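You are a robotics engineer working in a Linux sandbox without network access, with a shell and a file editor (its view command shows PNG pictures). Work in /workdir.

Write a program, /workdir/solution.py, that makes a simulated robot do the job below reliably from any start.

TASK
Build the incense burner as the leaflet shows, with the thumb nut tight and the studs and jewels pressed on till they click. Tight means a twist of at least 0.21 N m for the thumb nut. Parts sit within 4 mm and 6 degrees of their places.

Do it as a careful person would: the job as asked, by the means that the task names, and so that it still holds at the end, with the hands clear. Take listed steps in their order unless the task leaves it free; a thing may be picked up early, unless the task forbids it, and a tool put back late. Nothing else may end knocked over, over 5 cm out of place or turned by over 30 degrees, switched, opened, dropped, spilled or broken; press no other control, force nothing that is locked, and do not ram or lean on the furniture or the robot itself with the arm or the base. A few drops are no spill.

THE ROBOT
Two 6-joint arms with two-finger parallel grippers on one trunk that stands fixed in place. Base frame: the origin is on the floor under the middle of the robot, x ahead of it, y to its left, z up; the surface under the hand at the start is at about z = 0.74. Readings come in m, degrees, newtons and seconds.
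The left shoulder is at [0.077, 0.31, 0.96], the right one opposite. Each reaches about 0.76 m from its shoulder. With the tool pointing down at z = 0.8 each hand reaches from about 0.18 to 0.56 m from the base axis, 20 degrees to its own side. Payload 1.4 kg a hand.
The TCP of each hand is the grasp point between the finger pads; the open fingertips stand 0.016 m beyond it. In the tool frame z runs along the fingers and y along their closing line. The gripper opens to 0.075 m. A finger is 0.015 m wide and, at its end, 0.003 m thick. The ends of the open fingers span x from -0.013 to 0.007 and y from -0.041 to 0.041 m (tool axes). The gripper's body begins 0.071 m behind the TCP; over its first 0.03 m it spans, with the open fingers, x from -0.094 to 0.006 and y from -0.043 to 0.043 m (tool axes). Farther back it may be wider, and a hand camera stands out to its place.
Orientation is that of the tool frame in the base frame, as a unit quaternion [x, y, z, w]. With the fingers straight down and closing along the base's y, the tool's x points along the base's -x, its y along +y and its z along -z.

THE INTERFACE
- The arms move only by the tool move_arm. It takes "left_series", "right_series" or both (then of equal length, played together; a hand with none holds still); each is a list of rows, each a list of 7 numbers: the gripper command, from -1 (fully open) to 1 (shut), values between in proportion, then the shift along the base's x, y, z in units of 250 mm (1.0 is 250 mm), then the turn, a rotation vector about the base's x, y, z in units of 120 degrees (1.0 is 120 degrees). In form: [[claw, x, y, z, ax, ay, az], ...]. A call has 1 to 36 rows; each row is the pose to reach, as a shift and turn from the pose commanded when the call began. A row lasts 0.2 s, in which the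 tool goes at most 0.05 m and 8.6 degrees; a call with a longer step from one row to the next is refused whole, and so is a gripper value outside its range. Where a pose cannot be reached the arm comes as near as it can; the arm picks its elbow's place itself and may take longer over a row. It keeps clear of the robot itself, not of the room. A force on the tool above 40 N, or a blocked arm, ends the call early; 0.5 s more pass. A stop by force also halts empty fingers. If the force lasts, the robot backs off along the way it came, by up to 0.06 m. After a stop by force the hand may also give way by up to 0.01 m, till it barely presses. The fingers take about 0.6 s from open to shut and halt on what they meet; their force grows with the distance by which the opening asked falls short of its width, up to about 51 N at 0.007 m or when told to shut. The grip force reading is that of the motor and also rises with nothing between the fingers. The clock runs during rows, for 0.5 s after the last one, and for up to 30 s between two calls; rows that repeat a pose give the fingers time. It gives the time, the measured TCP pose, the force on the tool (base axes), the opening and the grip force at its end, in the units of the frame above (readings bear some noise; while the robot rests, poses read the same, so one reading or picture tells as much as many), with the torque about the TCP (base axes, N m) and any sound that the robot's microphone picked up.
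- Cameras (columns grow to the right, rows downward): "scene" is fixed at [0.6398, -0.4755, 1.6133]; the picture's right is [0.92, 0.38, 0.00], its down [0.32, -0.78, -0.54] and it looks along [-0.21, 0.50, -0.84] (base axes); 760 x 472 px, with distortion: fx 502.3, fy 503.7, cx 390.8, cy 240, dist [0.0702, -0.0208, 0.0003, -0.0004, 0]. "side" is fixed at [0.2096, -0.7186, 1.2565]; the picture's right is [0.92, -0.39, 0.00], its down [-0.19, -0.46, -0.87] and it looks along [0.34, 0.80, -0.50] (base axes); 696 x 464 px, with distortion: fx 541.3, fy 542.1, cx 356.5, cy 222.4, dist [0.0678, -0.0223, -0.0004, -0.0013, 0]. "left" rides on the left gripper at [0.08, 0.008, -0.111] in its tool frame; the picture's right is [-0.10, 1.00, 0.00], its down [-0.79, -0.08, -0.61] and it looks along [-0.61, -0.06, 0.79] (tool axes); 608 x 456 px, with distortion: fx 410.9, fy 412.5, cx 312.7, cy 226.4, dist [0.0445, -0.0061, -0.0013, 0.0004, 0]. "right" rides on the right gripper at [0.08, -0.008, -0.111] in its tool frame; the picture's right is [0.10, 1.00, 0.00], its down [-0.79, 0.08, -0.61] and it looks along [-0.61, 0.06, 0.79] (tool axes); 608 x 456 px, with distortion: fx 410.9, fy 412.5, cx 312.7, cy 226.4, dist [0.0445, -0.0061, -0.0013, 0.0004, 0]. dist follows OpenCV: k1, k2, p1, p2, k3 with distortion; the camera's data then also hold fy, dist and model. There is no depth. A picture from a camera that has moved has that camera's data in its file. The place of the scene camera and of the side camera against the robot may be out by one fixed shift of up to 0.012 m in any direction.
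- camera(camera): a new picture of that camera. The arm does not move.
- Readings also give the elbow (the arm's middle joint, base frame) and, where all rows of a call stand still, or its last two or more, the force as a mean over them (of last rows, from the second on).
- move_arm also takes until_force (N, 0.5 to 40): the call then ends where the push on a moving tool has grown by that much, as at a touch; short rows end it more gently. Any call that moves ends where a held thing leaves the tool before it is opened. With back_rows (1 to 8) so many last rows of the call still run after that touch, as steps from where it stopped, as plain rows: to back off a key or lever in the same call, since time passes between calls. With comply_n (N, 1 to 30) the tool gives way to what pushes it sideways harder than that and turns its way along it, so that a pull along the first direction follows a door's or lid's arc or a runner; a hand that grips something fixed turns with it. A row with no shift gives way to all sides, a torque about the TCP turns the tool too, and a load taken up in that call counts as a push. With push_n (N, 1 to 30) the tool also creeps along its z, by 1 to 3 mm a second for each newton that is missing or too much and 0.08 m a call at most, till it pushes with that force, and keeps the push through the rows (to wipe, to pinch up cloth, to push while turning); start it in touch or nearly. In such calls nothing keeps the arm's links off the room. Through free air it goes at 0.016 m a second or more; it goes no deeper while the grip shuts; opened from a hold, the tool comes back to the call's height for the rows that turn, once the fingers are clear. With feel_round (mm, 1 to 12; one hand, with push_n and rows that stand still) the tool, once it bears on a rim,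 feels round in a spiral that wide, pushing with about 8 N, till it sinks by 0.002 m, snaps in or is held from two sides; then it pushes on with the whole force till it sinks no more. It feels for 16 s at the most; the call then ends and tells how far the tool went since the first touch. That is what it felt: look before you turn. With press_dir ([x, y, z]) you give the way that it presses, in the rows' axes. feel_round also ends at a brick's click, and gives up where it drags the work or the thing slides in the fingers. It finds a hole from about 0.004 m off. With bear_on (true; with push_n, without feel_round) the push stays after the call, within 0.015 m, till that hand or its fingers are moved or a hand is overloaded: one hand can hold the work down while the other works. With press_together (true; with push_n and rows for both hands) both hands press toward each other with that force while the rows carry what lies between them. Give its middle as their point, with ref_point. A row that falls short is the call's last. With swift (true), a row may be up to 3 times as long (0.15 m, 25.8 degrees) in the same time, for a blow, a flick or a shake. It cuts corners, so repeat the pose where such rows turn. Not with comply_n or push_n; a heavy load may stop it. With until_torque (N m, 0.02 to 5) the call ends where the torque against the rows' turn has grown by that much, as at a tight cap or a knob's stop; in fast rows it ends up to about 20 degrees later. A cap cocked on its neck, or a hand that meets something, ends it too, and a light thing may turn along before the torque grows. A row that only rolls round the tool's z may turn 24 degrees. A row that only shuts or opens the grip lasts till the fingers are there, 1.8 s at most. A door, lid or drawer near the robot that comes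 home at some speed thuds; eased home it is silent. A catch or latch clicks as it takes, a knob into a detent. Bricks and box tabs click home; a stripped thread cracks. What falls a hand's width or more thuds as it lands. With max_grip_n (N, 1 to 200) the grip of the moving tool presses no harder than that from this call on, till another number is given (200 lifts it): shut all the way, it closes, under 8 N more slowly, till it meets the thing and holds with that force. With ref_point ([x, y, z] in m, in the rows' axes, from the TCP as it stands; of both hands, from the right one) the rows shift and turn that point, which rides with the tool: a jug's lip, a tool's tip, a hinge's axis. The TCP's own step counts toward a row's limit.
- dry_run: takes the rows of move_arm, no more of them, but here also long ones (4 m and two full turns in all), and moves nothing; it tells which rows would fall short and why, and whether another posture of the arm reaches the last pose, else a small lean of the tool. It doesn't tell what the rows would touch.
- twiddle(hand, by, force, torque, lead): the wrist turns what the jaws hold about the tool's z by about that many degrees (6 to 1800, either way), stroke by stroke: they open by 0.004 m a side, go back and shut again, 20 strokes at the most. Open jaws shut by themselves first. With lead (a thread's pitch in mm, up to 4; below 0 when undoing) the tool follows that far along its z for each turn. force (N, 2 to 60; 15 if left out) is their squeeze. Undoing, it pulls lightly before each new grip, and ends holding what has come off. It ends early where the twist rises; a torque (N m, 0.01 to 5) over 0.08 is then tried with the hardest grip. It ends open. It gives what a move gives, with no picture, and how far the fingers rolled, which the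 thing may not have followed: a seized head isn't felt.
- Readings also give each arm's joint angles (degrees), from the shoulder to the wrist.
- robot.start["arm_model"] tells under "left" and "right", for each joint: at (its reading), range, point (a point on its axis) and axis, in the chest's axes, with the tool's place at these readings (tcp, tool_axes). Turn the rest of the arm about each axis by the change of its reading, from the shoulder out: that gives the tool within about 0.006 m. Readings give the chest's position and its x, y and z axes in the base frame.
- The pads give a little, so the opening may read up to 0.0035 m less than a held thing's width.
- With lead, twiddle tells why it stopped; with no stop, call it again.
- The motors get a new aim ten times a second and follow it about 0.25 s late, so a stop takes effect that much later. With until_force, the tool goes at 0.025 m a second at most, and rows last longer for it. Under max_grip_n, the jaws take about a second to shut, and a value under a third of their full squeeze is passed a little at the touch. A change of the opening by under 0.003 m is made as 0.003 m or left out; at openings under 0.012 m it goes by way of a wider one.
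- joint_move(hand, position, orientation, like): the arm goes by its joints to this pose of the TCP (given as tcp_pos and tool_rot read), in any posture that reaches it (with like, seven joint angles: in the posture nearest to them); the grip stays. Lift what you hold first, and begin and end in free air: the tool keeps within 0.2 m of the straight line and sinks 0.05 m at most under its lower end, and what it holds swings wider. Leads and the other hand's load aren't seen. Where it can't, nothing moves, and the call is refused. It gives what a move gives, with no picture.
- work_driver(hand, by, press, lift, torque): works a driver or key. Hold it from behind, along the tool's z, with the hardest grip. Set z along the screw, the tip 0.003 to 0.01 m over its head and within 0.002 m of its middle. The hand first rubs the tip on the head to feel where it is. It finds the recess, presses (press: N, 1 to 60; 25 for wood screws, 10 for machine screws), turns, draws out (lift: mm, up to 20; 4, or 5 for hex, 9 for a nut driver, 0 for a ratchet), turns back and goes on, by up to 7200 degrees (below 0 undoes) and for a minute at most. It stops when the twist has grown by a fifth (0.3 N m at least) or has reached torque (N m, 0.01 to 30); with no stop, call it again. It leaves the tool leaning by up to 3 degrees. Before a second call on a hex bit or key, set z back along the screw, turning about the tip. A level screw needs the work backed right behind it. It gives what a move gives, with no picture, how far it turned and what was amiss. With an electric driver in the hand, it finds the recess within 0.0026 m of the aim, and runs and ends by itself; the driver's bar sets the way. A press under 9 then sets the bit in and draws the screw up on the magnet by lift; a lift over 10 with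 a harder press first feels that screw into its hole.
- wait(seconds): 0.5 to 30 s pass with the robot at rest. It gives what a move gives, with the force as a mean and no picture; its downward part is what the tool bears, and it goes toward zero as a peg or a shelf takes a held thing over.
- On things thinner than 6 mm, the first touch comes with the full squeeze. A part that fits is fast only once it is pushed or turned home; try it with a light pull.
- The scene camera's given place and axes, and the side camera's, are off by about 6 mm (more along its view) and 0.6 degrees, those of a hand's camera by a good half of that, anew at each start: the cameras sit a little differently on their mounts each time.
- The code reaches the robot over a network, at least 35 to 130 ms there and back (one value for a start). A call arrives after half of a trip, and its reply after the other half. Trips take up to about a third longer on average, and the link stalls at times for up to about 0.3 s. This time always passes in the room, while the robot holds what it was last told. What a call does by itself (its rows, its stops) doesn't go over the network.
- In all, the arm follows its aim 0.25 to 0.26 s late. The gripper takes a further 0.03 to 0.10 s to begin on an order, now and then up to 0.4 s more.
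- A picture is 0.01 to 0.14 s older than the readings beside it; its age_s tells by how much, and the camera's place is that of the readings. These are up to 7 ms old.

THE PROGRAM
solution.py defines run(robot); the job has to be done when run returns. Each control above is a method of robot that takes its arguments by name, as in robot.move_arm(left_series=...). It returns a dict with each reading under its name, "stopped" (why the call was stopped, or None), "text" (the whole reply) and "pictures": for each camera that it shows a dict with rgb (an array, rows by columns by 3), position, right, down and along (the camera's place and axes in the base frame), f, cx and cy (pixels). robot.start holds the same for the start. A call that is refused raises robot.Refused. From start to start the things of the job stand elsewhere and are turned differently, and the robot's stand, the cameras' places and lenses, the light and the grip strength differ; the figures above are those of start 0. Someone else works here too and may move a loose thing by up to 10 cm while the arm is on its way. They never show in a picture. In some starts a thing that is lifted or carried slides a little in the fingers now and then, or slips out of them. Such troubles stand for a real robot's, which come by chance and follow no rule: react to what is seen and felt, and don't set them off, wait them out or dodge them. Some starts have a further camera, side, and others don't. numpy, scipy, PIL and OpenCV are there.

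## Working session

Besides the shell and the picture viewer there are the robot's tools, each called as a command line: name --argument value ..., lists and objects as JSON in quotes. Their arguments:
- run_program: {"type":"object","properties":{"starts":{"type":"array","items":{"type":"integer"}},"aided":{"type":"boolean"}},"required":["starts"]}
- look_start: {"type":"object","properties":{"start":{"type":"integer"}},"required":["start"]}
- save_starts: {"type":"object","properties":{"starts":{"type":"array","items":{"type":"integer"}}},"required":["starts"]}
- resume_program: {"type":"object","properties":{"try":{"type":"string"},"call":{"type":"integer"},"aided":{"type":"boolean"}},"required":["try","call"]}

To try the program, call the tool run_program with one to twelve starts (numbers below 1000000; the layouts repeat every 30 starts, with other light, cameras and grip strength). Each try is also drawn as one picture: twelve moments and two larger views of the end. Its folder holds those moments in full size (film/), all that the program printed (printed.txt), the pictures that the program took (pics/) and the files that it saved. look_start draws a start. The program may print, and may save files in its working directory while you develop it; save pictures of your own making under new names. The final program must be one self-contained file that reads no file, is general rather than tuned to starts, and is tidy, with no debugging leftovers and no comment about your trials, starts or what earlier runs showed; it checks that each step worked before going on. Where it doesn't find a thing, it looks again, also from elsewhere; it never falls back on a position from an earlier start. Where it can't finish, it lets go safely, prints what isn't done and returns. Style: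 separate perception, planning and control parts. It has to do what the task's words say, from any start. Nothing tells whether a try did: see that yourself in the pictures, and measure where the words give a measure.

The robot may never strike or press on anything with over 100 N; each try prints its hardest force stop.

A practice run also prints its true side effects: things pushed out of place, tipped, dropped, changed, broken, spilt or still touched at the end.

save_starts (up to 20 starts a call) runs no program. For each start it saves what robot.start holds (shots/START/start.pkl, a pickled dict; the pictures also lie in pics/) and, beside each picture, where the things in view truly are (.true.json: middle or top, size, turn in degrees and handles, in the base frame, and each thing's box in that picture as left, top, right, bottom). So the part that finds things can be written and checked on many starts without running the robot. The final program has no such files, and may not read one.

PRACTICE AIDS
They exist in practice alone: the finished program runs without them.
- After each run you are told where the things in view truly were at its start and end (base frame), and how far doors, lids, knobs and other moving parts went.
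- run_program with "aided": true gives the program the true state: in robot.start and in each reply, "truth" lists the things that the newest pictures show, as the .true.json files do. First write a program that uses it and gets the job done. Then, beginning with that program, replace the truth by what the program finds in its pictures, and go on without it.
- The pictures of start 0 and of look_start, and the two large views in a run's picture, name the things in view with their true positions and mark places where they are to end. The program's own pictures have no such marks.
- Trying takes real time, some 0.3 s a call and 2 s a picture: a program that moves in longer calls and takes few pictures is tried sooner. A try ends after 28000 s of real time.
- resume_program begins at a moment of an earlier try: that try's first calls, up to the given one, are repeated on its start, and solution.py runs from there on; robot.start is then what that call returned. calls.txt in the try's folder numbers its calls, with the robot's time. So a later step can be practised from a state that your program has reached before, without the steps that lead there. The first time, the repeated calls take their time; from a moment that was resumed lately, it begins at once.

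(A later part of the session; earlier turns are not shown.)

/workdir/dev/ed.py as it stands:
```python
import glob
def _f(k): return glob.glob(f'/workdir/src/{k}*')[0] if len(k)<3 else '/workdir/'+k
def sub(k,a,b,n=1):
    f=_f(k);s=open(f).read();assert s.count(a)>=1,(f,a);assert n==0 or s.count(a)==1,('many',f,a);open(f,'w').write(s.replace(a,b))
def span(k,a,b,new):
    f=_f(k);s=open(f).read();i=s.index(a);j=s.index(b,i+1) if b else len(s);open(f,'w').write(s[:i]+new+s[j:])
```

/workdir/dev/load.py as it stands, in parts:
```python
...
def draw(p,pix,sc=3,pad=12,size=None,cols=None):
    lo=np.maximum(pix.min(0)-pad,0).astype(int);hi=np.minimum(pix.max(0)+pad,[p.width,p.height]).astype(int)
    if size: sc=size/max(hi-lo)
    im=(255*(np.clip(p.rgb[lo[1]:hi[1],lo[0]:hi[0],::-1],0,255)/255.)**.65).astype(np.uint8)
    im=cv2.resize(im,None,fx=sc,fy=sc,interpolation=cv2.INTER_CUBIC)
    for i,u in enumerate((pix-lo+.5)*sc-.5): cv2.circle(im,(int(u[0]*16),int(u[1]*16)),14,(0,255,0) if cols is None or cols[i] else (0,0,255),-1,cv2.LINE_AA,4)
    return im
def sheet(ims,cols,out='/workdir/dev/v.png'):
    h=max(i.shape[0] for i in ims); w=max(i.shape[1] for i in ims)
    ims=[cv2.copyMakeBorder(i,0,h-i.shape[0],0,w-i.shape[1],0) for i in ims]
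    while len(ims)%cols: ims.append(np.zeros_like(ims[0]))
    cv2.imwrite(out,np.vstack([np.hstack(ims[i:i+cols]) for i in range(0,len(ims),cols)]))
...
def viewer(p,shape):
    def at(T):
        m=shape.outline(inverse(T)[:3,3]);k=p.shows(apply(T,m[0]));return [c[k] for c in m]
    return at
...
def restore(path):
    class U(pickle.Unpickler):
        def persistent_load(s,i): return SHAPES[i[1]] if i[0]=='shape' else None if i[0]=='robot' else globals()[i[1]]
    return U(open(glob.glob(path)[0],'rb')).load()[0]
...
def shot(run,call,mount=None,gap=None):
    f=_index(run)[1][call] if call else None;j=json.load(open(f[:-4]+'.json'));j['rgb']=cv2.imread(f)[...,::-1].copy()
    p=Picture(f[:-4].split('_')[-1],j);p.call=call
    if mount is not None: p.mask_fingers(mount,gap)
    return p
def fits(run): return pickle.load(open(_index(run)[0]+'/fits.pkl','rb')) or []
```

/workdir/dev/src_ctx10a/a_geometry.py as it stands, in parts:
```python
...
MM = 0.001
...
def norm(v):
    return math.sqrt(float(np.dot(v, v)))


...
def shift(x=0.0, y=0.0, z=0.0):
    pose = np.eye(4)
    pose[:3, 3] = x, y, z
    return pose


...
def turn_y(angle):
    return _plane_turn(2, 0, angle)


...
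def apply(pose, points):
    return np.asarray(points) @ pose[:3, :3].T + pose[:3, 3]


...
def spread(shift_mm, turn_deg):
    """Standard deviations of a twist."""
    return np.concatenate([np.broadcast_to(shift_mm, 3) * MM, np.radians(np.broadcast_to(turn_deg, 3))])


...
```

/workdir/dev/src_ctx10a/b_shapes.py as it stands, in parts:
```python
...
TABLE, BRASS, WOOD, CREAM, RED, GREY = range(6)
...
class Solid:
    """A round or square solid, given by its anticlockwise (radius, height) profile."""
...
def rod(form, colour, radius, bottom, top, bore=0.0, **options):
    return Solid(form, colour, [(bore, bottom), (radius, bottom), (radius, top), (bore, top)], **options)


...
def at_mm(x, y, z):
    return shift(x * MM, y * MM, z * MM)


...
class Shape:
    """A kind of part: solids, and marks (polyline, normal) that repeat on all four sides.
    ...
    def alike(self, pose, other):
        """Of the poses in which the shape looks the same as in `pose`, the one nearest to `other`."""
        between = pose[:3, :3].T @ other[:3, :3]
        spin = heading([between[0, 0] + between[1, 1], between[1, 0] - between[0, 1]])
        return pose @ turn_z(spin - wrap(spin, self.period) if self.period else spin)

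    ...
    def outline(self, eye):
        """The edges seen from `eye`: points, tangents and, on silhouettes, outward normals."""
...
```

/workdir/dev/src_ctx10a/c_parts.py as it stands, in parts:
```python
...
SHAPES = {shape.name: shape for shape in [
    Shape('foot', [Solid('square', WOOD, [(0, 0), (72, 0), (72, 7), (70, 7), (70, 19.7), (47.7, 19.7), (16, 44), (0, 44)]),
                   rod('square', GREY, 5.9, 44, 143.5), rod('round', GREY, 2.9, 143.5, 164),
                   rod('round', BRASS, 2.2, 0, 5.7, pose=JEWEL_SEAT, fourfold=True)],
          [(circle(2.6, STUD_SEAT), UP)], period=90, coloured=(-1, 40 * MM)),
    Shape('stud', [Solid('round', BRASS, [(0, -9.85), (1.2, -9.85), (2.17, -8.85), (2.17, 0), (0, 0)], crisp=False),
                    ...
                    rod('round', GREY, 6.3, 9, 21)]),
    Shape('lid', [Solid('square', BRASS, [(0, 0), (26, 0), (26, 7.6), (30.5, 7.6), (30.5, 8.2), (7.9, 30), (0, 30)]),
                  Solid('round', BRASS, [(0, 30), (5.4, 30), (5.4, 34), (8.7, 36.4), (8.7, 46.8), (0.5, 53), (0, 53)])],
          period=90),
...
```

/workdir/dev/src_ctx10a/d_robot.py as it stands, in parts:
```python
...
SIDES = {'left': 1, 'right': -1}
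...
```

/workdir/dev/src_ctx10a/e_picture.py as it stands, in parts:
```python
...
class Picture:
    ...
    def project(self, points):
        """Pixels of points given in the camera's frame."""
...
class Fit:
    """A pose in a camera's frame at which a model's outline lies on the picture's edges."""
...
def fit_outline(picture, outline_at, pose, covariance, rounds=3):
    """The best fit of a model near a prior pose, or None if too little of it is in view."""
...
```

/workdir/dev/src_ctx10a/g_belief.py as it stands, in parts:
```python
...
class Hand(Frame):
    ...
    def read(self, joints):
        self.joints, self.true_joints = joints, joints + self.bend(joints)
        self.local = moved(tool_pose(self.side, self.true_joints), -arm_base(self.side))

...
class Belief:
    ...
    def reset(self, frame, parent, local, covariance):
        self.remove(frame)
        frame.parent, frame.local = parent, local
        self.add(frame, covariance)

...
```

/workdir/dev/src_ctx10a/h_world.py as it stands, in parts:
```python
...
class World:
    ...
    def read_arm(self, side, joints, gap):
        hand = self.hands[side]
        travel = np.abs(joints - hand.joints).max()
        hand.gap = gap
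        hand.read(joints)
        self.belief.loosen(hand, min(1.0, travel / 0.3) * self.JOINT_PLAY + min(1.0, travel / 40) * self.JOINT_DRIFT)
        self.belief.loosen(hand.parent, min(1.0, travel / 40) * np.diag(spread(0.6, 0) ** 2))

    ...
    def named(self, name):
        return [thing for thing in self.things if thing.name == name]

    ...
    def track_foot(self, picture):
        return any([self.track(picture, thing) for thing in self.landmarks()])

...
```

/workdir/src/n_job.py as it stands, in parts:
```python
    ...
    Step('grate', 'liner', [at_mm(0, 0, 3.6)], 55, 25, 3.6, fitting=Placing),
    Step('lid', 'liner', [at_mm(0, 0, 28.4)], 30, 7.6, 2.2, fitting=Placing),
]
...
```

```bash
cd /workdir && sed -n 75,221p src/e_picture.py
```

```text
        """Contrast across edges, at offsets along their normals; a change of hue counts extra."""
        step = offsets[1] - offsets[0]
        pad = max(1, round(1 / step))
        reach = offsets[0] + step * np.arange(-pad, len(offsets) + pad)
        sideways = normals[:, ::-1] * [1, -1]
        line = (pixels[:, None] + normals[:, None] * reach[:, None]).astype(np.float32)
        colour = sum(cv2.remap(self.rgb, line + (sideways[:, None] * k).astype(np.float32), None, cv2.INTER_LINEAR,
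                               borderMode=cv2.BORDER_REPLICATE) for k in (-1.2, 0, 1.2)) / 3
        return contrast(colour[:, :-2 * pad], colour[:, 2 * pad:], colour.mean((1, 2))[:, None])


def contrast(before, after, brightness):
    change, hue = after - before, unit(after + before + 4)
    lighter = np.einsum('...k,...k->...', change, hue)
    other = np.maximum(np.einsum('...k,...k->...', change, change) - lighter ** 2, 0)
    return np.sqrt(lighter ** 2 + 12 * other) / (brightness + 30)


class Outline:
    """Edge points of a model, as a picture should show them, and how they move with the model's pose."""

    def __init__(self, picture, pose, points, tangents, outward):
        placed = apply(pose, points)
        self.pixels = picture.project(placed)
        slopes = (picture.project(placed[:, None] + np.eye(3) * 1e-5) - self.pixels[:, None]) / 1e-5
        along = unit(np.einsum('nk,nkj->nj', tangents @ pose[:3, :3].T, slopes))
        self.normals = along[:, ::-1] * [1, -1]
        by_shift = np.einsum('nkj,nj->nk', slopes, self.normals)
        swelling = np.sign(np.einsum('nk,nk->n', by_shift, outward @ pose[:3, :3].T))
        self.jacobian = np.column_stack([by_shift, np.cross(placed - pose[:3, 3], by_shift), swelling])

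    def match(self, picture, reach):
        """For each point, the offset of the edge that answers to it, and a weight from 0 to 1."""
        offsets = np.arange(-reach - 1, reach + 1.01, 0.5)
        strength = picture.edge_strength(self.pixels, self.normals, offsets)
        left, middle, right = strength[:, :-2], strength[:, 1:-1], strength[:, 2:]
        peaks = middle * ((middle >= left) & (middle > right))
        best = (peaks / (peaks + 0.5) * np.exp(-0.5 * (offsets[1:-1] / (0.6 * reach)) ** 2)).argmax(1)
        a, b, c, peak = (v[np.arange(len(best)), best] for v in (left, middle, right, peaks))
        between = np.clip(0.5 * (a - c) / np.minimum(a - 2 * b + c, -1e-9), -0.5, 0.5)
        return offsets[1:-1][best] + 0.5 * between, peak ** 2 / (peak ** 2 + 0.15 ** 2)


class Fit:
    """A pose in a camera's frame at which a model's outline lies on the picture's edges."""

    INDEPENDENT_POINTS = 30
    PIXEL_NOISE = 0.5
    SWELLING = 0.35

    def __init__(self, picture, outline_at, start, prior, covariance, reaches=(7, 5, 3, 2, 2)):
        self.pose, self.support, self.count = start, 0.0, 0
        self.information, self.pull = np.zeros((6, 6)), np.zeros(6)
        stiffness = np.zeros((7, 7))
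        stiffness[:6, :6], stiffness[6, 6] = np.linalg.inv(covariance), self.SWELLING ** -2
        swelling = 0.0
        for number, reach in enumerate(reaches):
            if number in (0, len(reaches) - 2):
                model = outline_at(self.pose)
                self.count = len(model[0])
            if self.count < 12:
                return
            self.outline = Outline(picture, self.pose, *model)
            offsets, weights = self.outline.match(picture, reach)
            jacobian = self.outline.jacobian
            away = np.append(twist_between(prior, self.pose), 0)
            step = np.append(np.zeros(6), swelling)
            share = min(1.0, self.INDEPENDENT_POINTS / (weights.sum() + 1e-6)) / self.PIXEL_NOISE ** 2
            for scale in (reach / 2, reach / 3, reach / 4):
                misses = offsets - jacobian @ step
                trust = share * weights / (1 + (misses / scale) ** 2)
                normal, pull = jacobian.T @ (jacobian * trust[:, None]), jacobian.T @ (offsets * trust)
                step = np.linalg.solve(normal + stiffness, pull - stiffness @ away)
            self.pose, swelling = twisted(self.pose, step[:6]), step[6]
        self.misses, self.weights = offsets - jacobian @ step, weights
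        self.support = float(np.mean(weights * np.exp(-0.5 * (self.misses / 0.9) ** 2)))
        coupling = normal[:6, 6] / (normal[6, 6] + stiffness[6, 6])
        self.information = normal[:6, :6] - np.outer(coupling, normal[6, :6])
        self.pull = pull[:6] - coupling * pull[6] - self.information @ step[:6]
        away = twist_between(prior, self.pose)
        self.surprise = math.sqrt(away @ stiffness[:6, :6] @ away)
        self.merit = self.support - 0.003 * self.surprise ** 2


def edge_maps(picture, low, high, tolerance):
    """For eight edge directions, how well a patch of the picture shows such an edge near each pixel."""
    patch = picture.rgb[low[1]:high[1], low[0]:high[0]]
    hue = unit(patch + 2).astype(np.float32)
    slopes = [cv2.Sobel(patch, cv2.CV_32F, *order, scale=0.25) for order in ((1, 0), (0, 1))]
    lighter = [np.einsum('ijk,ijk->ij', s, hue) for s in slopes]
    scale = (cv2.blur(patch, (9, 9)).mean(2) + 30) ** 2
    xx, xy, yy = ((12 * np.einsum('ijk,ijk->ij', slopes[i], slopes[j]) - 11 * lighter[i] * lighter[j]) / scale
                  for i, j in ((0, 0), (0, 1), (1, 1)))
    power = np.sqrt((xx - yy) ** 2 + 4 * xy ** 2) + 1e-9
    clear = power / (power + 0.15 ** 2)
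    window = np.ones((2 * int(tolerance / 2) + 1,) * 2, np.uint8)
    maps = np.zeros((8, patch.shape[0] + 2, patch.shape[1] + 2), np.float32)
    for k in range(8):
        agreement = ((xx - yy) * math.cos(k * math.pi / 4) + 2 * xy * math.sin(k * math.pi / 4)) / power
        near = cv2.dilate(clear * np.maximum(agreement, 0) ** 3, window)
        maps[k, 1:-1, 1:-1] = cv2.GaussianBlur(near, (0, 0), 0.5 * tolerance)
    return maps


def search_outline(picture, model, pose, covariance, wanted=3, sigmas=3.0):
    """Poses, within the prior's spread, at which the model's outline lies best on edges."""
    picked = np.linspace(0, len(model[0]) - 1, min(len(model[0]), 90)).astype(int)
    points, tangents, outward = (column[picked] for column in model)
    outline = Outline(picture, pose, points, tangents, outward)
    root = np.linalg.cholesky(covariance)
    flow = np.stack([picture.project(apply(twisted(pose, 0.01 * twist), points)) - outline.pixels
                     for twist in root.T], -1) / 0.01
    _, singular, basis = np.linalg.svd(flow.mean(0))
    sliding, bending = basis[:2], basis[2:]
    _, amplitude, mix = np.linalg.svd((flow @ bending.T).reshape(-1, 4) / math.sqrt(len(points)), False)
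    bending = mix @ bending

    def lattice(sizes, cell):
        axes = [np.arange(-int(sigmas * s / cell), int(sigmas * s / cell) + 1) * cell / max(s, 1e-9) for s in sizes]
        nodes = np.stack(np.meshgrid(*axes), -1).reshape(-1, len(sizes))
        return nodes[np.linalg.norm(nodes, axis=1) <= sigmas]

    tolerance = 1.5
    while True:
        slides, bends = lattice(singular, tolerance) @ sliding, lattice(amplitude, 1.3 * tolerance) @ bending
        if len(slides) * len(bends) < 15000:
            break
        tolerance *= 1.25
    shifts, shapes = slides @ flow.mean(0).T, outline.pixels + np.einsum('njk,bk->bnj', flow, bends)
    limit = np.array([picture.width, picture.height])
    low = np.clip(shapes.min((0, 1)) + shifts.min(0) - 4, 0, limit - 4).astype(int)
    high = np.clip(shapes.max((0, 1)) + shifts.max(0) + 5, low + 4, limit).astype(int)
    maps = edge_maps(picture, low, high, tolerance)
    bins = np.round(np.arctan2(outline.normals[:, 1], outline.normals[:, 0]) * 8 / math.pi).astype(int) % 8
    scores = np.empty((len(bends), len(slides)))
    for i, pixels in enumerate(shapes):
        cells = np.clip(pixels + shifts[:, None] - low + 1.5, 0, high - low + 1).astype(int)
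        scores[i] = maps[bins, cells[..., 1], cells[..., 0]].mean(1)
    scores -= 0.004 * ((bends ** 2).sum(1)[:, None] + (slides ** 2).sum(1))
    found, top = [], scores.max()
    while len(found) < wanted and scores.max() > max(0.75 * top, 0.05):
        i, j = np.unravel_index(scores.argmax(), scores.shape)
        found.append(twisted(pose, root @ (bends[i] + slides[j])))
        alike = np.sqrt(((shapes - shapes[i]) ** 2).sum(2).mean(1)) < 2.2 * tolerance
        scores[np.ix_(alike, np.linalg.norm(shifts - shifts[j], axis=1) < 2.2 * tolerance)] = -1
    return found
```

```bash
cd /workdir && cat > dev/t33.py <<'E'
exec(open('/workdir/dev/load.py').read())
ims=[]
for run,c in (('036_start206',1006),('036_start210',950)):
    F=[x for x in fits(run) if x[2]=='lid' and x[8]];f=min(F,key=lambda x:abs(x[0]-c));p=shot(run,f[0],f[5],f[6])
    m=viewer(p,SHAPES['lid'])(f[3]);pix=p.project(apply(f[3],m[0]))
    ims.append(draw(p,pix,size=800,pad=12)[::-1,::-1].copy())
sheet(ims,2)
E
python dev/t33.py
```

```text
(no output)
```

View /workdir/dev/v.png

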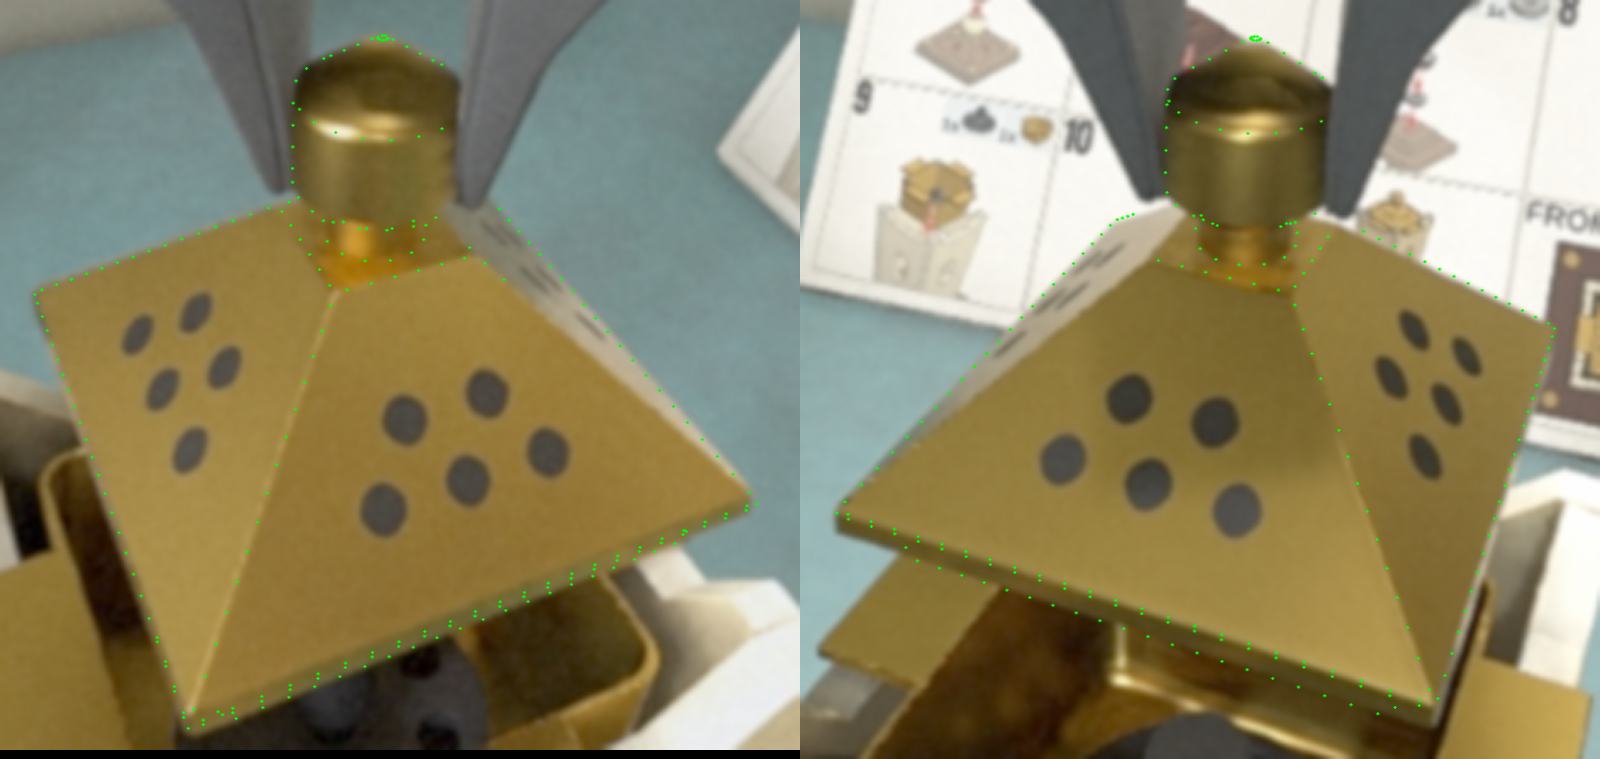

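```bash
cd /workdir && cat > dev/t34.py <<'E'
exec(open('/workdir/dev/load.py').read())
def lid(v):
    sk,e1,pr,pz,sr,sz,kb,kr,kt,tip,w=v
    return Shape('lid',[Solid('square',BRASS,[(0,0),(sk,0),(sk,7.6),(w,7.6),(w,e1),(pr,pz),(0,pz)]),Solid('round',BRASS,[(0,pz),(sr,pz),(sr,sz),(kr,kb),(kr,kt),(0.5,tip),(0,tip)])],period=90)
D=[]
for d in sorted(glob.glob('runs/036_*')):
    run=os.path.basename(d);F={}
    for x in fits(run):
        if x[2]=='lid' and x[1] in SIDES and norm(x[3][:3,3])<.26: F.setdefault(x[0],x)
    F=list(F.values())
    for f in F[::max(1,len(F)//4)][:5]: D.append([shot(run,f[0],f[5],f[6]),f[3]])
print(len(D))
C=np.diag(spread(3,2)**2)
def score(v,keep=False,reach=(3,2,2)):
    s=lid(v);r=[]
    for d in D:
        f=Fit(d[0],viewer(d[0],s),d[1],d[1],C,reach);r.append(f.support)
        if keep: d[1]=f.pose
    return np.mean(r)
v=np.array([24,10.6,7.9,32.4,5,36.4,38.6,8.7,49,55,30.5])
for d in D: d[1]=d[1]@shift(z=-2*MM)
best=score(v,True,(7,5,3,2,2));best=score(v,True);print(best)
for step in (1,.5,.25):
  for rep in range(2):
    for i in range(10):
        for s in (1,-1):
            u=v.copy();u[i]+=s*step;sc=score(u)
            if sc>best+2e-4: v=u;best=score(v,True);break
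    print(step,v,best,flush=True)
E
timeout 570 python dev/t34.py
```

```text
48
0.6956333394221265
1 [24.  10.6  7.9 31.4  5.  37.4 38.6  8.7 49.  54.  30.5] 0.7255626043139536
1 [23.  10.6  7.9 31.4  5.  37.4 38.6  8.7 49.  54.  30.5] 0.7270131673257475
0.5 [23.5 10.1  7.9 31.4  5.  37.4 38.6  8.7 48.5 54.  30.5] 0.7377617376545805
0.5 [23.5 10.1  7.9 31.4  5.  37.4 38.1  8.7 48.5 54.  30.5] 0.7426284682000235
0.25 [23.5  10.35  7.9  31.4   5.   37.15 38.1   8.7  48.5  54.25 30.5 ] 0.7481030552013005
0.25 [23.5  10.35  7.9  31.4   5.   37.15 38.1   8.7  48.5  54.25 30.5 ] 0.7481030552013005
```

```bash
cd /workdir && PYTHONPATH=dev python - <<'E'
from ed import *
sub('c','[(0, 0), (26, 0), (26, 7.6), (30.5, 7.6), (30.5, 8.2), (7.9, 30), (0, 30)]','[(0, 0), (24, 0), (24, 6.1), (30.5, 6.1), (30.5, 8.9), (7.9, 30), (0, 30)]')
sub('c','[(0, 30), (5.4, 30), (5.4, 34), (8.7, 36.4), (8.7, 46.8), (0.5, 53), (0, 53)]','[(0, 30), (5, 30), (5, 35.7), (8.7, 36.6), (8.7, 47), (0.5, 52.8), (0, 52.8)]')
E
cat > dev/t35.py <<'E'
exec(open('/workdir/dev/load.py').read())
np.set_printoptions(precision=1)
TR={197:(0,0),202:(-1,1),203:(-1,0),204:(0,-1),205:(0,1),206:(0,-1),207:(-1,1),208:(1,-1),209:(0,0),210:(-2,0),211:(-1,0)}
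for s,tr in TR.items():
    run='036_start%d'%s;job=restore('runs/%s/cp/*_end_*'%run)[0];w=job.world
    f=[x for x in fits(run) if x[2]=='lid'][-1];p=shot(run,f[0],f[5],f[6])
    for h,(q,g) in pickle.load(open('runs/%s/shots.pkl'%run,'rb'))[f[0]].items(): w.read_arm(h,q,g)
    lid,liner=w.named('lid')[0],w.named('liner')[0];out=[]
    import copy
    for sz in (3,.3):
        w.belief.reset(lid,liner,lid.shape.alike(at_mm(0,0,float(sys.argv[1])),lid.local),np.diag(spread([2,2,sz],[.4,.4,2.5])**2))
        for _ in range(2): w.track_foot(p)
        out+=[((lid.pose-liner.pose)[:3,3]/MM)]
    fit=w.fit(p,lid);print(s,*out,'true',tr,'sup %.2f'%fit.support)
E
python dev/t35.py 29.8; grep -n "lid" src/j_plans.py src/f_detect.py src/c_parts.py
```

```text
197 [-0.3 -0.7 30.5] [ 0.5 -0.6 30.1] true (0, 0) sup 0.77
202 [-0.4  0.  30.2] [-0.3 -0.1 30. ] true (-1, 1) sup 0.81
203 [-0.5 -0.7 29.6] [-0.6 -0.7 29.7] true (-1, 0) sup 0.70
204 [ 0.  -0.5 30. ] [ 0.1 -0.5 29.9] true (0, -1) sup 0.69
205 [-0.   0.9 29.9] [-0.   0.9 29.8] true (0, 1) sup 0.77
206 [-0.3  0.5 29.2] [-0.5  0.1 29.6] true (0, -1) sup 0.74
207 [ 0.   0.3 29.3] [-0.1  0.4 29.6] true (-1, 1) sup 0.77
208 [ 1.2 -1.  30.3] [ 1.3 -0.9 30. ] true (1, -1) sup 0.74
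209 [-0.2 -0.3 30.6] [ 0.1 -0.1 30.1] true (0, 0) sup 0.70
210 [-1.4  0.2 30.4] [-0.9  0.4 29.9] true (-2, 0) sup 0.76
211 [-0.9 -0.4 30.4] [-0.7 -0.2 30.1] true (-1, 0) sup 0.80
src/j_plans.py:56:    'lid': grasps(17.4, 34, (0, 15, 55), spins=range(0, 90, 15)),
src/j_plans.py:62:    'lid': all_round(17.4, 41) + all_round(52, 4),
src/j_plans.py:73:    STEEPEST_PUSH = 16  # from the vertical; a flatter push would slide the foot
src/f_detect.py:21:                'grate': (127, 180), 'lid': (58, 119)}
src/f_detect.py:87:        return self.gem if shape.name == 'jewel' and tilt < 45 else self.likeness[..., shape.solids[0].colour]
src/f_detect.py:99:            valid = self.picture.lookup(self.open, middle + offsets)
src/f_detect.py:100:            total = (self.picture.lookup(image, middle + offsets) * valid).sum(1)
src/f_detect.py:101:            score = score * total / np.maximum(valid.sum(1), 0.65 * valid.shape[1])
src/f_detect.py:149:        stands_out = likeness[..., [solid.colour for solid in shape.solids]].max(-1) - likeness[..., TABLE]
src/c_parts.py:13:    Shape('foot', [Solid('square', WOOD, [(0, 0), (72, 0), (72, 7), (70, 7), (70, 19.7), (47.7, 19.7), (16, 44), (0, 44)]),
src/c_parts.py:17:    Shape('stud', [Solid('round', BRASS, [(0, -9.85), (1.2, -9.85), (2.17, -8.85), (2.17, 0), (0, 0)], crisp=False),
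src/c_parts.py:18:                   Solid('round', BRASS, [(0, 0), (6.9, 0), (6.9, 7.5), (0.3, 11.8), (0, 11.8)])]),
src/c_parts.py:20:                    Solid('round', RED, [(0, 8), (7.1, 8), (3.9, 12), (0, 12)], crisp=False)]),
src/c_parts.py:25:    Shape('capital', [Solid('square', WOOD, [(6.5, 0), (41.7, 0), (42, 10), (23.4, 10), (23.5, 26), (6.5, 26)])],
src/c_parts.py:30:    Shape('body', [Solid('square', CREAM, [(24.6, 0), (32.3, 0), (42.4, 89.6), (34.7, 89.6)]),
src/c_parts.py:33:    Shape('liner', [Solid('square', BRASS, [(0, 0), (25.4, 0), (29.2, 36), (28.2, 36), (24.6, 1.5), (0, 1.5)]),
src/c_parts.py:37:    Shape('lid', [Solid('square', BRASS, [(0, 0), (24, 0), (24, 6.1), (30.5, 6.1), (30.5, 8.9), (7.9, 30), (0, 30)]),
src/c_parts.py:38:                  Solid('round', BRASS, [(0, 30), (5, 30), (5, 35.7), (8.7, 36.6), (8.7, 47), (0.5, 52.8), (0, 52.8)])],
```

```bash
cd /workdir && PYTHONPATH=dev python - <<'E'
from ed import *
sub('c','(24, 0), (24, 6.1)','(25.5, 0), (25.5, 6.1)')
sub('n',"[at_mm(0, 0, 28.4)], 30, 7.6, 2.2","[at_mm(0, 0, 30)], 29, 6.1, 2.5")
E
cat > dev/t33.py <<'E'
exec(open('/workdir/dev/load.py').read())
ims=[]
for run,name,held in (('036_start206','body',1),('036_start210','liner',1),('036_start207','nut',1),('036_start205','body',0),('036_start205','liner',0),('036_start205','grate',0)):
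    F=[x for x in fits(run) if x[2]==name and x[8]==held and x[1] in SIDES]
    if not held: g=[x[0] for x in fits(run) if x[2]=='grate'][-1];F=[x for x in F if x[0]==g]
    f=F[len(F)//2];p=shot(run,f[0],f[5],f[6])
    m=viewer(p,SHAPES[name])(f[3]);pix=p.project(apply(f[3],m[0]))
    ims.append(draw(p,pix,size=560,pad=12)[::-1,::-1].copy())
sheet(ims,3)
E
python dev/t33.py
```

```text
(no output)
```

View /workdir/dev/v.png

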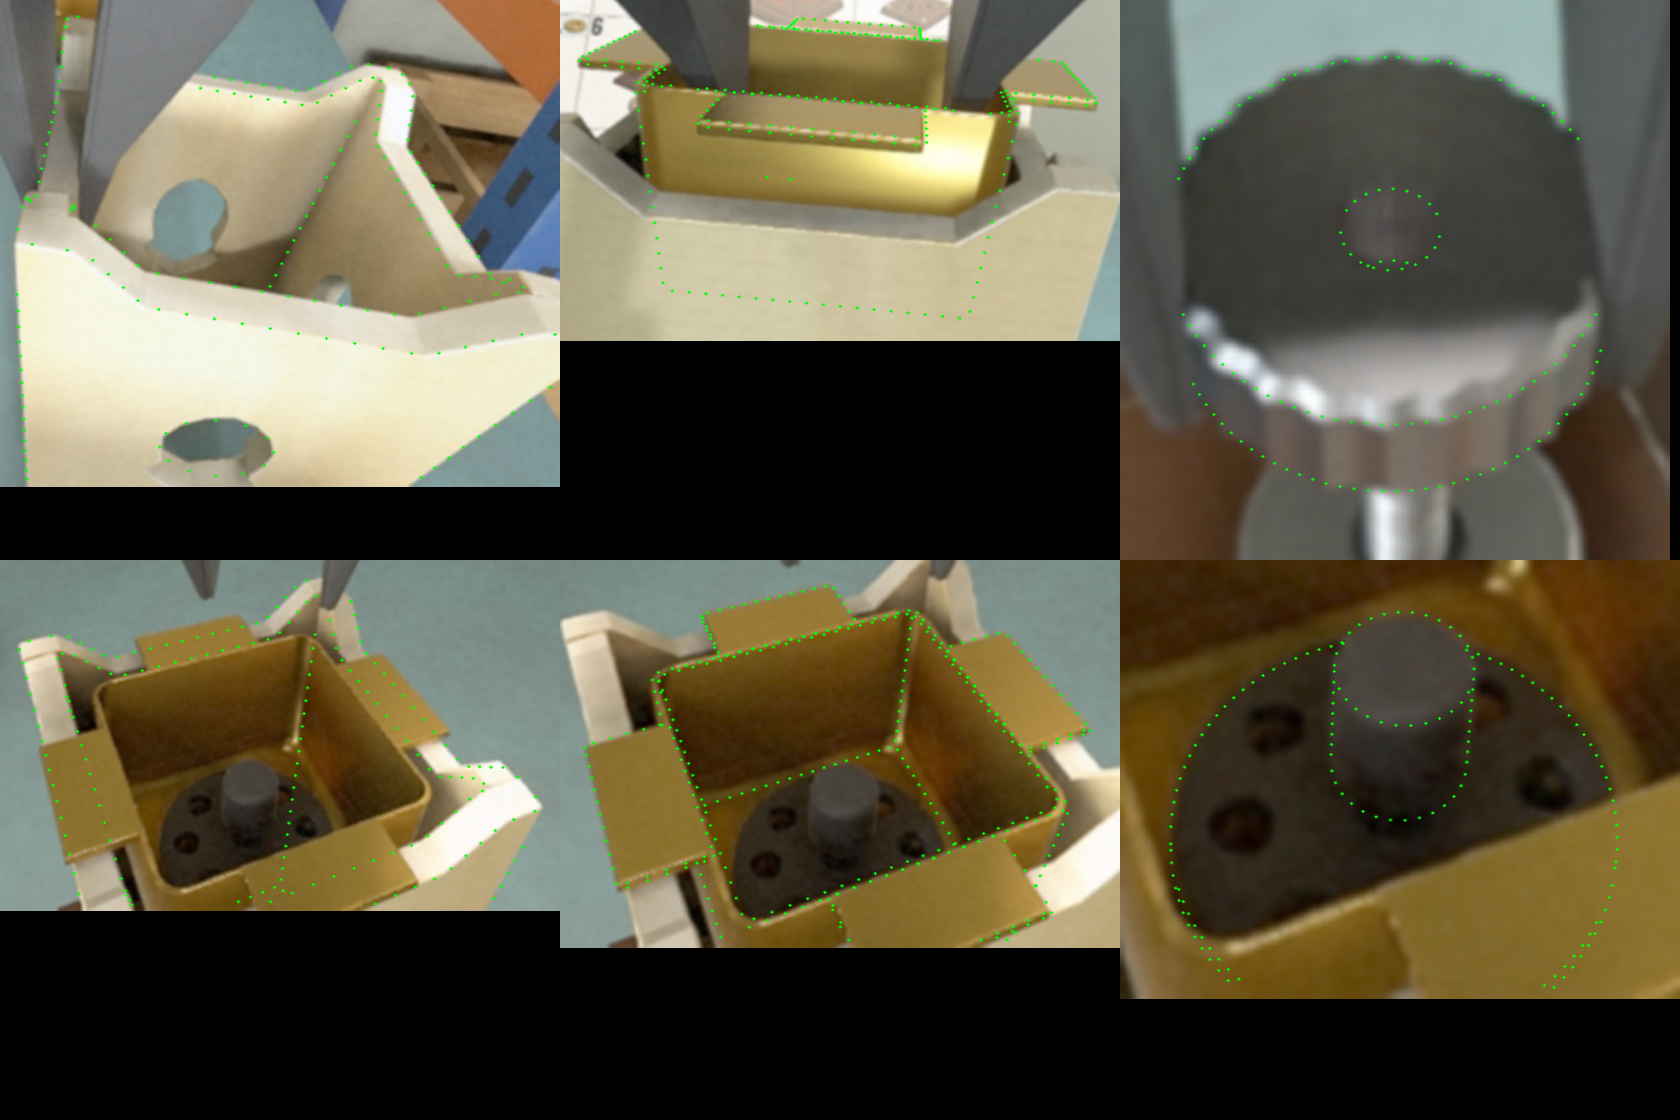

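```bash
cd /workdir && cat > dev/t36.py <<'E'
exec(open('/workdir/dev/load.py').read())
def nut(v):
    r,h=v
    return Shape('nut', [rod('round', GREY, 14.4, 6.5, 14.6, bore=3.2), rod('round', GREY, r, h, 6.5, bore=3.2)])
run='036_start201';D=[]
F={x[0]:x for x in fits(run) if x[2]=='nut' and x[0]>776}
for f in F.values(): D.append([shot(run,f[0],f[5],f[6]),f[3]@shift(z=21.1*MM)@turn_y(180)])
C=np.diag(spread(3,1)**2);res=[]
for r in np.arange(6,9.6,.5):
    for h in np.arange(-1,3.1,1):
        s=nut((r,h));res.append((np.mean([Fit(d[0],viewer(d[0],s),d[1],d[1],C).support for d in D]),r,h))
print(len(D),np.array(sorted(res)[::-1][:6]))
s=nut(max(res)[1:]);ims=[]
for d in D[:4]:
    f=Fit(d[0],viewer(d[0],s),d[1],d[1],C);ims.append(draw(d[0],f.outline.pixels,size=400)[::-1,::-1].copy())
sheet(ims,4)
E
python dev/t36.py; sed -n 12,24p src/f_detect.py; sed -n 104,176p src/f_detect.py; sed -n 1,64p src/j_plans.py
```

```text
4 [[ 0.55  9.    2.  ]
 [ 0.55  8.5   1.  ]
 [ 0.55  8.5   2.  ]
 [ 0.54  9.    1.  ]
 [ 0.54  9.    0.  ]
 [ 0.54  9.   -1.  ]]
    CREAM: [(0.24, -0.16), (0.33, -0.16), (0.5, -0.48), (0.38, -0.46), (0.2, -0.27)],
    RED: [(0.75, 0.1), (2.4, 0.4), (2.4, -0.6), (0.95, -0.45)],
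    GREY: [(0.14, 0.03), (0.3, 0.03), (0.3, -0.07), (0.14, -0.05)],
}

# How a part may lie: the angle of its axis from the vertical; the later ones only after a fall.
USUAL_TILTS = {'stud': (145, 90)}
FALLEN_TILTS = {'stud': (63,), 'jewel': (90, 128, 180), 'band': (90,), 'bead': (45, 90), 'neck': (45, 180),
                'capital': (40, 139, 180), 'nut': (40, 90, 180), 'body': (96.3, 180), 'liner': (62, 180),
                'grate': (127, 180), 'lid': (58, 119)}


def _likeness_table():
    def colour_score(self, shape, pose):
        material = self.material(shape, angle_between(pose[:3, 2], UP))
        return float(self.colour_scores(material, apply(pose, shape.bulk)[None])[0])

    def places(self, shape, rest, rays):
        """The shifts that bring a resting part's bulk onto each ray."""
        cloud = apply(rest, shape.bulk)
        middle = (cloud.min(0) + cloud.max(0)) / 2
        return self.ground(rays, middle[2]) - middle

    def proposals(self, shape, tilt, wanted):
        """Pairs of a resting pose and a ray on which the colours suggest a part of this shape."""
        material = self.material(shape, tilt)
        seeds = self.pixels[self.open & self.within & (cv2.blur(material, (9, 9)) > 0.15)]
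        rays = self.picture.lookup(self.rays, seeds)
        cells = np.round(self.ground(rays)[:, :2] / (min(shape.radius, 0.05) / 5)) @ [1, 4096]
        rays = rays[np.unique(cells, return_index=True)[1]]
        span = shape.period if tilt in (0, 180) else 360
        yaws = np.arange(0, span or 1, 90 if shape.size < 0.02 else 15)
        found = []
        for yaw in yaws if len(rays) else ():
            rest = resting(shape, tilt, yaw)
            places = self.places(shape, rest, rays)
            scores = self.colour_scores(material, places[:, None] + apply(rest, shape.bulk))
            found += [(scores[i], rest, rays[i], places[i]) for i in np.flatnonzero(scores > 0.3)]
        kept = []
        for entry in sorted(found, key=lambda e: -e[0]):
            if len(kept) < wanted and all(norm(entry[3] - other[3]) > shape.radius for other in kept):
                kept.append(entry)
        return [entry[1:3] for entry in kept]

    def silhouette(self, shape, pose, corner, size):
        mask = np.zeros(size, np.uint8)
        for hull in shape.hulls:
            corners = np.round((self.to_pixels(apply(pose, hull)) - corner) * 16).astype(np.int32)
            cv2.fillConvexPoly(mask, cv2.convexHull(corners), 1, cv2.LINE_4, 4)
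        return mask

    def likely_lies(self, shape, tilts, ray):
        """The distinct resting poses, each with its rating and its ray, whose silhouettes best fill a patch of colour."""
        pixel, distance = self.picture.project(ray), norm(self.ground(ray) - self.camera[:3, 3])
        half = int(1.7 * self.picture.focal[0] * shape.size / distance) + 2
        slack, width = half // 3, 2 * half + 1
        patch = np.stack(np.meshgrid(*[np.arange(-half - slack, half + slack + 1)] * 2), -1) + pixel.round()
        likeness = self.picture.lookup(self.likeness, patch) * self.picture.lookup(self.open, patch)[..., None]
        stands_out = likeness[..., [solid.colour for solid in shape.solids]].max(-1) - likeness[..., TABLE]
        found, kept = [], []
        for rest in (resting(shape, tilt, yaw) for tilt in tilts if tilt % 180 for yaw in range(0, 360, 15)):
            mask = self.silhouette(shape, moved(rest, self.places(shape, rest, ray)), pixel - half, (width, width))
            sums = cv2.matchTemplate(stands_out.astype(np.float32), mask.astype(np.float32), cv2.TM_CCORR)
            _, filled, _, place = cv2.minMaxLoc(sums)
            found.append((filled, rest, self.picture.rays(pixel.round() + place - slack)))
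        found.sort(key=lambda entry: -entry[0])
        for filled, rest, through in found:
            if filled > 0.9 * found[0][0] and all(angle_between(rest[:3, 2], other[1][:3, 2]) > 30 for other in kept):
                kept.append((filled / found[0][0], rest, through))
        return kept[:4]

    def score(self, shape, fit):
        """How well a fit agrees with both the edges and the colours."""
        return 0.0 if fit is None else fit.merit * math.sqrt(self.colour_score(shape, self.camera @ fit.pose))

    def bare(self, points):
        """Which points lie where the picture shows nothing but table."""
        local = apply(inverse(self.camera), points)
        clear = self.open & (self.likeness[..., TABLE] > 0.6)
        return self.picture.shows(local) & self.picture.lookup(clear, self.picture.project(local))

    def cover(self, shape, pose):
        """Takes a part that has been recognised out of the search."""
        self.open &= cv2.dilate(self.silhouette(shape, pose, 0, self.open.shape), np.ones((5, 5), np.uint8)) == 0


# =============================================================================
# Planning: grasps, seats, and ways to bring a part to its seat
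# =============================================================================

HOVER = 35 * MM
STRAINED = 6.0  # the cost from which a move is better made another way
FINGER_CORNERS = FINGER_OUTLINE[[0, 1, 3]] * [1, 0, 1]


class Grasp:
    """A way to hold a part: the tool's pose in the part's frame, and the side from which the hand comes."""

    def __init__(self, tool, away, width, cost, seats, inside):
        self.tool, self.away, self.width, self.cost, self.seats, self.inside = tool, away, width, cost, seats, inside

    def opened(self, play):
        return min(self.width + (-play if self.inside else play), FULL_GAP)

    def spun(self, spin):
        return Grasp(spin @ self.tool, spin[:3, :3] @ self.away, self.width, self.cost, self.seats, self.inside)


def grasps(width, floor, tilts, place=np.eye(4), spins=(0,), cost=0.0, seats=True, inside=False):
    """Grasps on the z axis of `place`, fingertips at `floor`; `tilts` are the least, the best and the most."""
    found = []
    for spin, tilt in itertools.product(spins, range(tilts[0], tilts[2] + 1, 5)):
        attitude = tool_attitude(spin, tilt) @ shift(*-PAD)
        tool = place @ shift(z=floor * MM - apply(attitude, FINGER_CORNERS)[:, 2].min()) @ attitude
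        found.append(Grasp(tool, place[:3, 2], width * MM, cost + ((tilt - tilts[1]) / 25) ** 2, seats, inside))
    return found


def all_round(width, height):
    """Grasps from every side on the diameter at that height, for a part that has fallen over."""
    attitudes = {tilt: tool_attitude(0, tilt) for tilt in range(-165, 195, 5)}
    return [Grasp(at_mm(0, 0, height) @ attitude @ shift(*-PAD) @ at_mm(0, 0, -back), -attitude[:3, 2], width * MM,
                  abs(tilt - 15) / 40 + back / 3, False, False) for tilt, attitude in attitudes.items() for back in (0, 3)]


BODY_WALL = at_mm(0, 38.5, 89.6) @ turn_x(-6.4)
GRASPS = {
    'foot': grasps(11.8, 123, (0, 15, 45)) + grasps(5.8, 154, (0, 15, 45), cost=3.0),
    'stud': grasps(13.8, 2.7, (15, 25, 35)) + grasps(4.4, 3.8, (-40, 5, 90), turn_y(180), seats=False),
    'jewel': grasps(15.8, 2.5, (0, 10, 30)) + grasps(15.8, 2.5, (-25, 10, 50), cost=0.1, seats=False),
    'band': grasps(37.6, 2, (-35, -5, 50)),
    'bead': grasps(47.6, 9, (-35, -5, 50)),
    'neck': grasps(55.4, 11, (-35, -5, 50)),
    'capital': grasps(47, 12.5, (-25, 0, 50)),
    'washer': grasps(25.8, 1.2, (-25, 0, 50)),
    'nut': grasps(28.4, 5.5, (0, 0, 0)) + grasps(28.4, 4, (5, 5, 50), seats=False),
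    'body': (grasps(7.7, -20, (5, 15, 25), BODY_WALL, (0, 180))
             + grasps(7.7, -20, (30, 15, 55), BODY_WALL, (0, 180), seats=False)),
    'liner': (grasps(41, 17, (10, 20, 45), inside=True)
              + grasps(30.4, -6, (0, 20, 60), at_mm(-38, 0, 35.5), cost=1.0, seats=False)),
    'grate': grasps(12.6, 9, (5, 20, 50)),
    'lid': grasps(17.4, 34, (0, 15, 55), spins=range(0, 90, 15)),
}
RESCUE_GRASPS = {
    'stud': all_round(13.8, 3.7), 'jewel': all_round(15.8, 4), 'band': all_round(37.6, 5), 'bead': all_round(47.6, 16),
    'neck': all_round(26, 4) + all_round(55.4, 19), 'nut': all_round(28.4, 10.5) + all_round(12, 2),
    'capital': all_round(47, 18), 'liner': all_round(53, 12), 'grate': all_round(12.6, 15) + all_round(42, 1),
    'lid': all_round(17.4, 41) + all_round(52, 4),
}
```

View /workdir/dev/v.png

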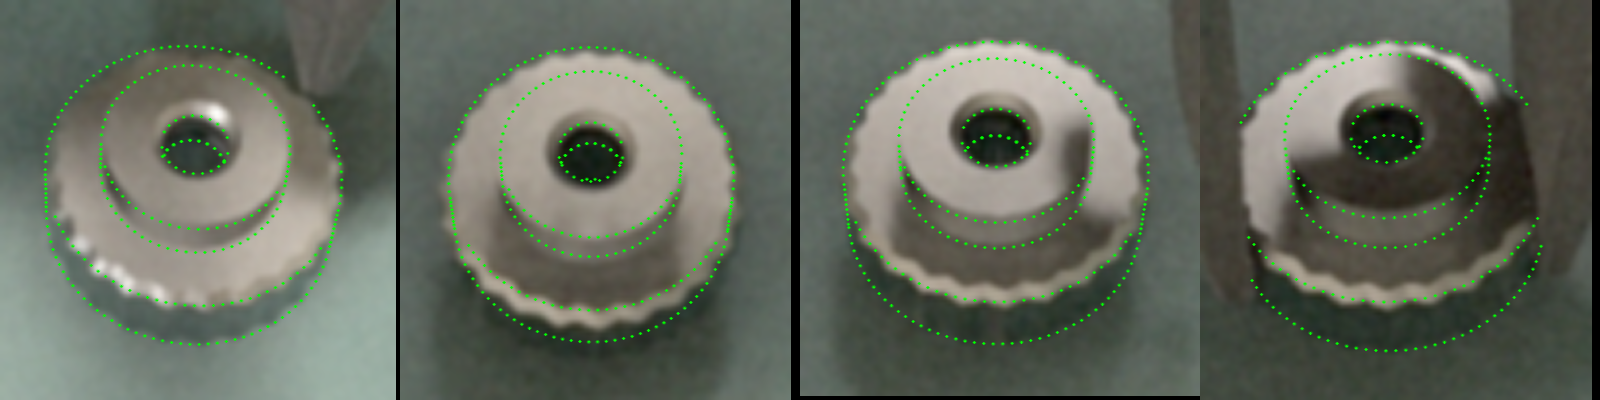

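```bash
cd /workdir && cat > dev/t37.py <<'E'
exec(open('/workdir/dev/load.py').read())
S={'A':Shape('nut', [rod('round', GREY, 14.4, 6.5, 14.6, bore=3.2), rod('round', GREY, 8.6, 0, 6.5, bore=3.2)]),
 'B':Shape('nut', [rod('round', GREY, 14.4, 6.5, 14.6, bore=3.2), rod('round', GREY, 8.6, 0, 6.5, bore=3.2,crisp=False)]),
 'C':Shape('nut', [Solid('round', GREY, [(3.5,0),(8.6,0),(8.6,6.5),(14.4,6.5),(14.4,14.6),(3.2,14.6)])]),
 'old':SHAPES['nut']}
C=np.diag(spread(2,1)**2)
for d in sorted(glob.glob('runs/036_*')):
    run=os.path.basename(d)
    F={x[0]:x for x in fits(run) if x[2]=='nut' and not x[8] and x[0]>40 and x[1] in SIDES}
    F=list(F.values());F=F[:2]+([f for f in F if f[0]>776] if '201' in run else [])
    for f in F:
        p=shot(run,f[0],f[5],f[6]);out=''
        for k,s in S.items():
            r=[fit_outline(p,viewer(p,s),T,C) for T in (f[3],f[3]@shift(z=21.1*MM)@turn_y(180))]
            out+=' | %s %.2f/%d %.2f/%d'%(k,r[0].merit,r[0].count,r[1].merit,r[1].count)
        print(run[-3:],f[0],out)
E
python dev/t37.py
```

```text
197 825  | A 0.66/186 0.43/283 | B 0.67/180 0.48/250 | C 0.67/174 0.43/272 | old 0.67/180 0.69/162
197 827  | A 0.63/182 0.42/283 | B 0.62/178 0.47/250 | C 0.62/174 0.41/275 | old 0.62/178 0.64/160
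201 729  | A 0.60/186 0.40/284 | B 0.63/180 0.45/253 | C 0.65/172 0.36/269 | old 0.63/180 0.63/159
201 731  | A 0.59/185 0.39/284 | B 0.58/179 0.44/252 | C 0.60/173 0.39/270 | old 0.58/179 0.60/160
201 778  | A 0.63/181 0.60/281 | B 0.64/175 0.63/250 | C 0.66/169 0.60/267 | old 0.64/175 0.70/156
201 785  | A 0.62/185 0.56/279 | B 0.62/177 0.54/250 | C 0.63/170 0.58/267 | old 0.62/177 0.67/159
201 787  | A 0.56/184 0.53/285 | B 0.58/178 0.55/252 | C 0.60/173 0.54/271 | old 0.58/178 0.64/161
202 41  | A 0.64/183 0.39/283 | B 0.64/178 0.44/252 | C 0.64/173 0.40/271 | old 0.64/178 0.66/160
202 55  | A 0.67/187 0.43/283 | B 0.69/180 0.48/252 | C 0.71/172 0.43/270 | old 0.69/180 0.72/160
203 704  | A 0.57/191 0.40/263 | B 0.57/191 0.43/228 | C 0.56/190 0.39/266 | old 0.59/179 0.63/158
203 706  | A 0.57/200 0.35/258 | B 0.57/200 0.39/223 | C 0.57/200 0.36/261 | old 0.58/179 0.61/148
204 619  | A 0.64/206 0.42/259 | B 0.64/206 0.45/223 | C 0.64/206 0.41/264 | old 0.66/180 0.71/146
204 621  | A 0.63/212 0.46/260 | B 0.63/212 0.50/224 | C 0.63/212 0.45/265 | old 0.64/181 0.68/146
205 671  | A 0.55/186 0.38/283 | B 0.56/179 0.42/253 | C 0.59/172 0.37/268 | old 0.56/179 0.59/159
205 673  | A 0.57/186 0.39/284 | B 0.58/180 0.42/252 | C 0.58/173 0.38/273 | old 0.58/180 0.59/160
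206 656  | A 0.55/186 0.39/283 | B 0.57/179 0.42/253 | C 0.59/171 0.37/266 | old 0.57/179 0.61/159
206 658  | A 0.47/184 0.32/283 | B 0.47/178 0.35/251 | C 0.49/172 0.31/271 | old 0.47/178 0.49/160
207 747  | A 0.55/185 0.38/283 | B 0.57/178 0.42/252 | C 0.59/171 0.37/268 | old 0.57/178 0.60/159
207 749  | A 0.59/185 0.38/283 | B 0.59/179 0.42/252 | C 0.60/173 0.39/272 | old 0.59/179 0.63/159
208 685  | A 0.58/186 0.39/283 | B 0.60/178 0.44/252 | C 0.62/170 0.38/269 | old 0.60/178 0.64/159
208 687  | A 0.55/185 0.36/282 | B 0.56/179 0.40/249 | C 0.57/173 0.35/273 | old 0.56/179 0.58/160
209 692  | A 0.53/185 0.38/285 | B 0.55/178 0.42/254 | C 0.57/171 0.36/268 | old 0.55/178 0.58/160
209 694  | A 0.52/184 0.35/284 | B 0.52/178 0.39/252 | C 0.53/173 0.33/272 | old 0.52/178 0.54/160
210 620  | A 0.66/185 0.45/283 | B 0.68/178 0.49/252 | C 0.70/170 0.44/268 | old 0.68/178 0.70/159
210 622  | A 0.65/185 0.43/285 | B 0.66/179 0.48/252 | C 0.67/173 0.43/271 | old 0.66/179 0.68/160
211 754  | A 0.60/185 0.42/282 | B 0.62/178 0.46/251 | C 0.64/171 0.42/267 | old 0.62/178 0.64/159
211 756  | A 0.60/185 0.41/283 | B 0.61/179 0.45/252 | C 0.62/173 0.41/271 | old 0.61/179 0.63/160
```

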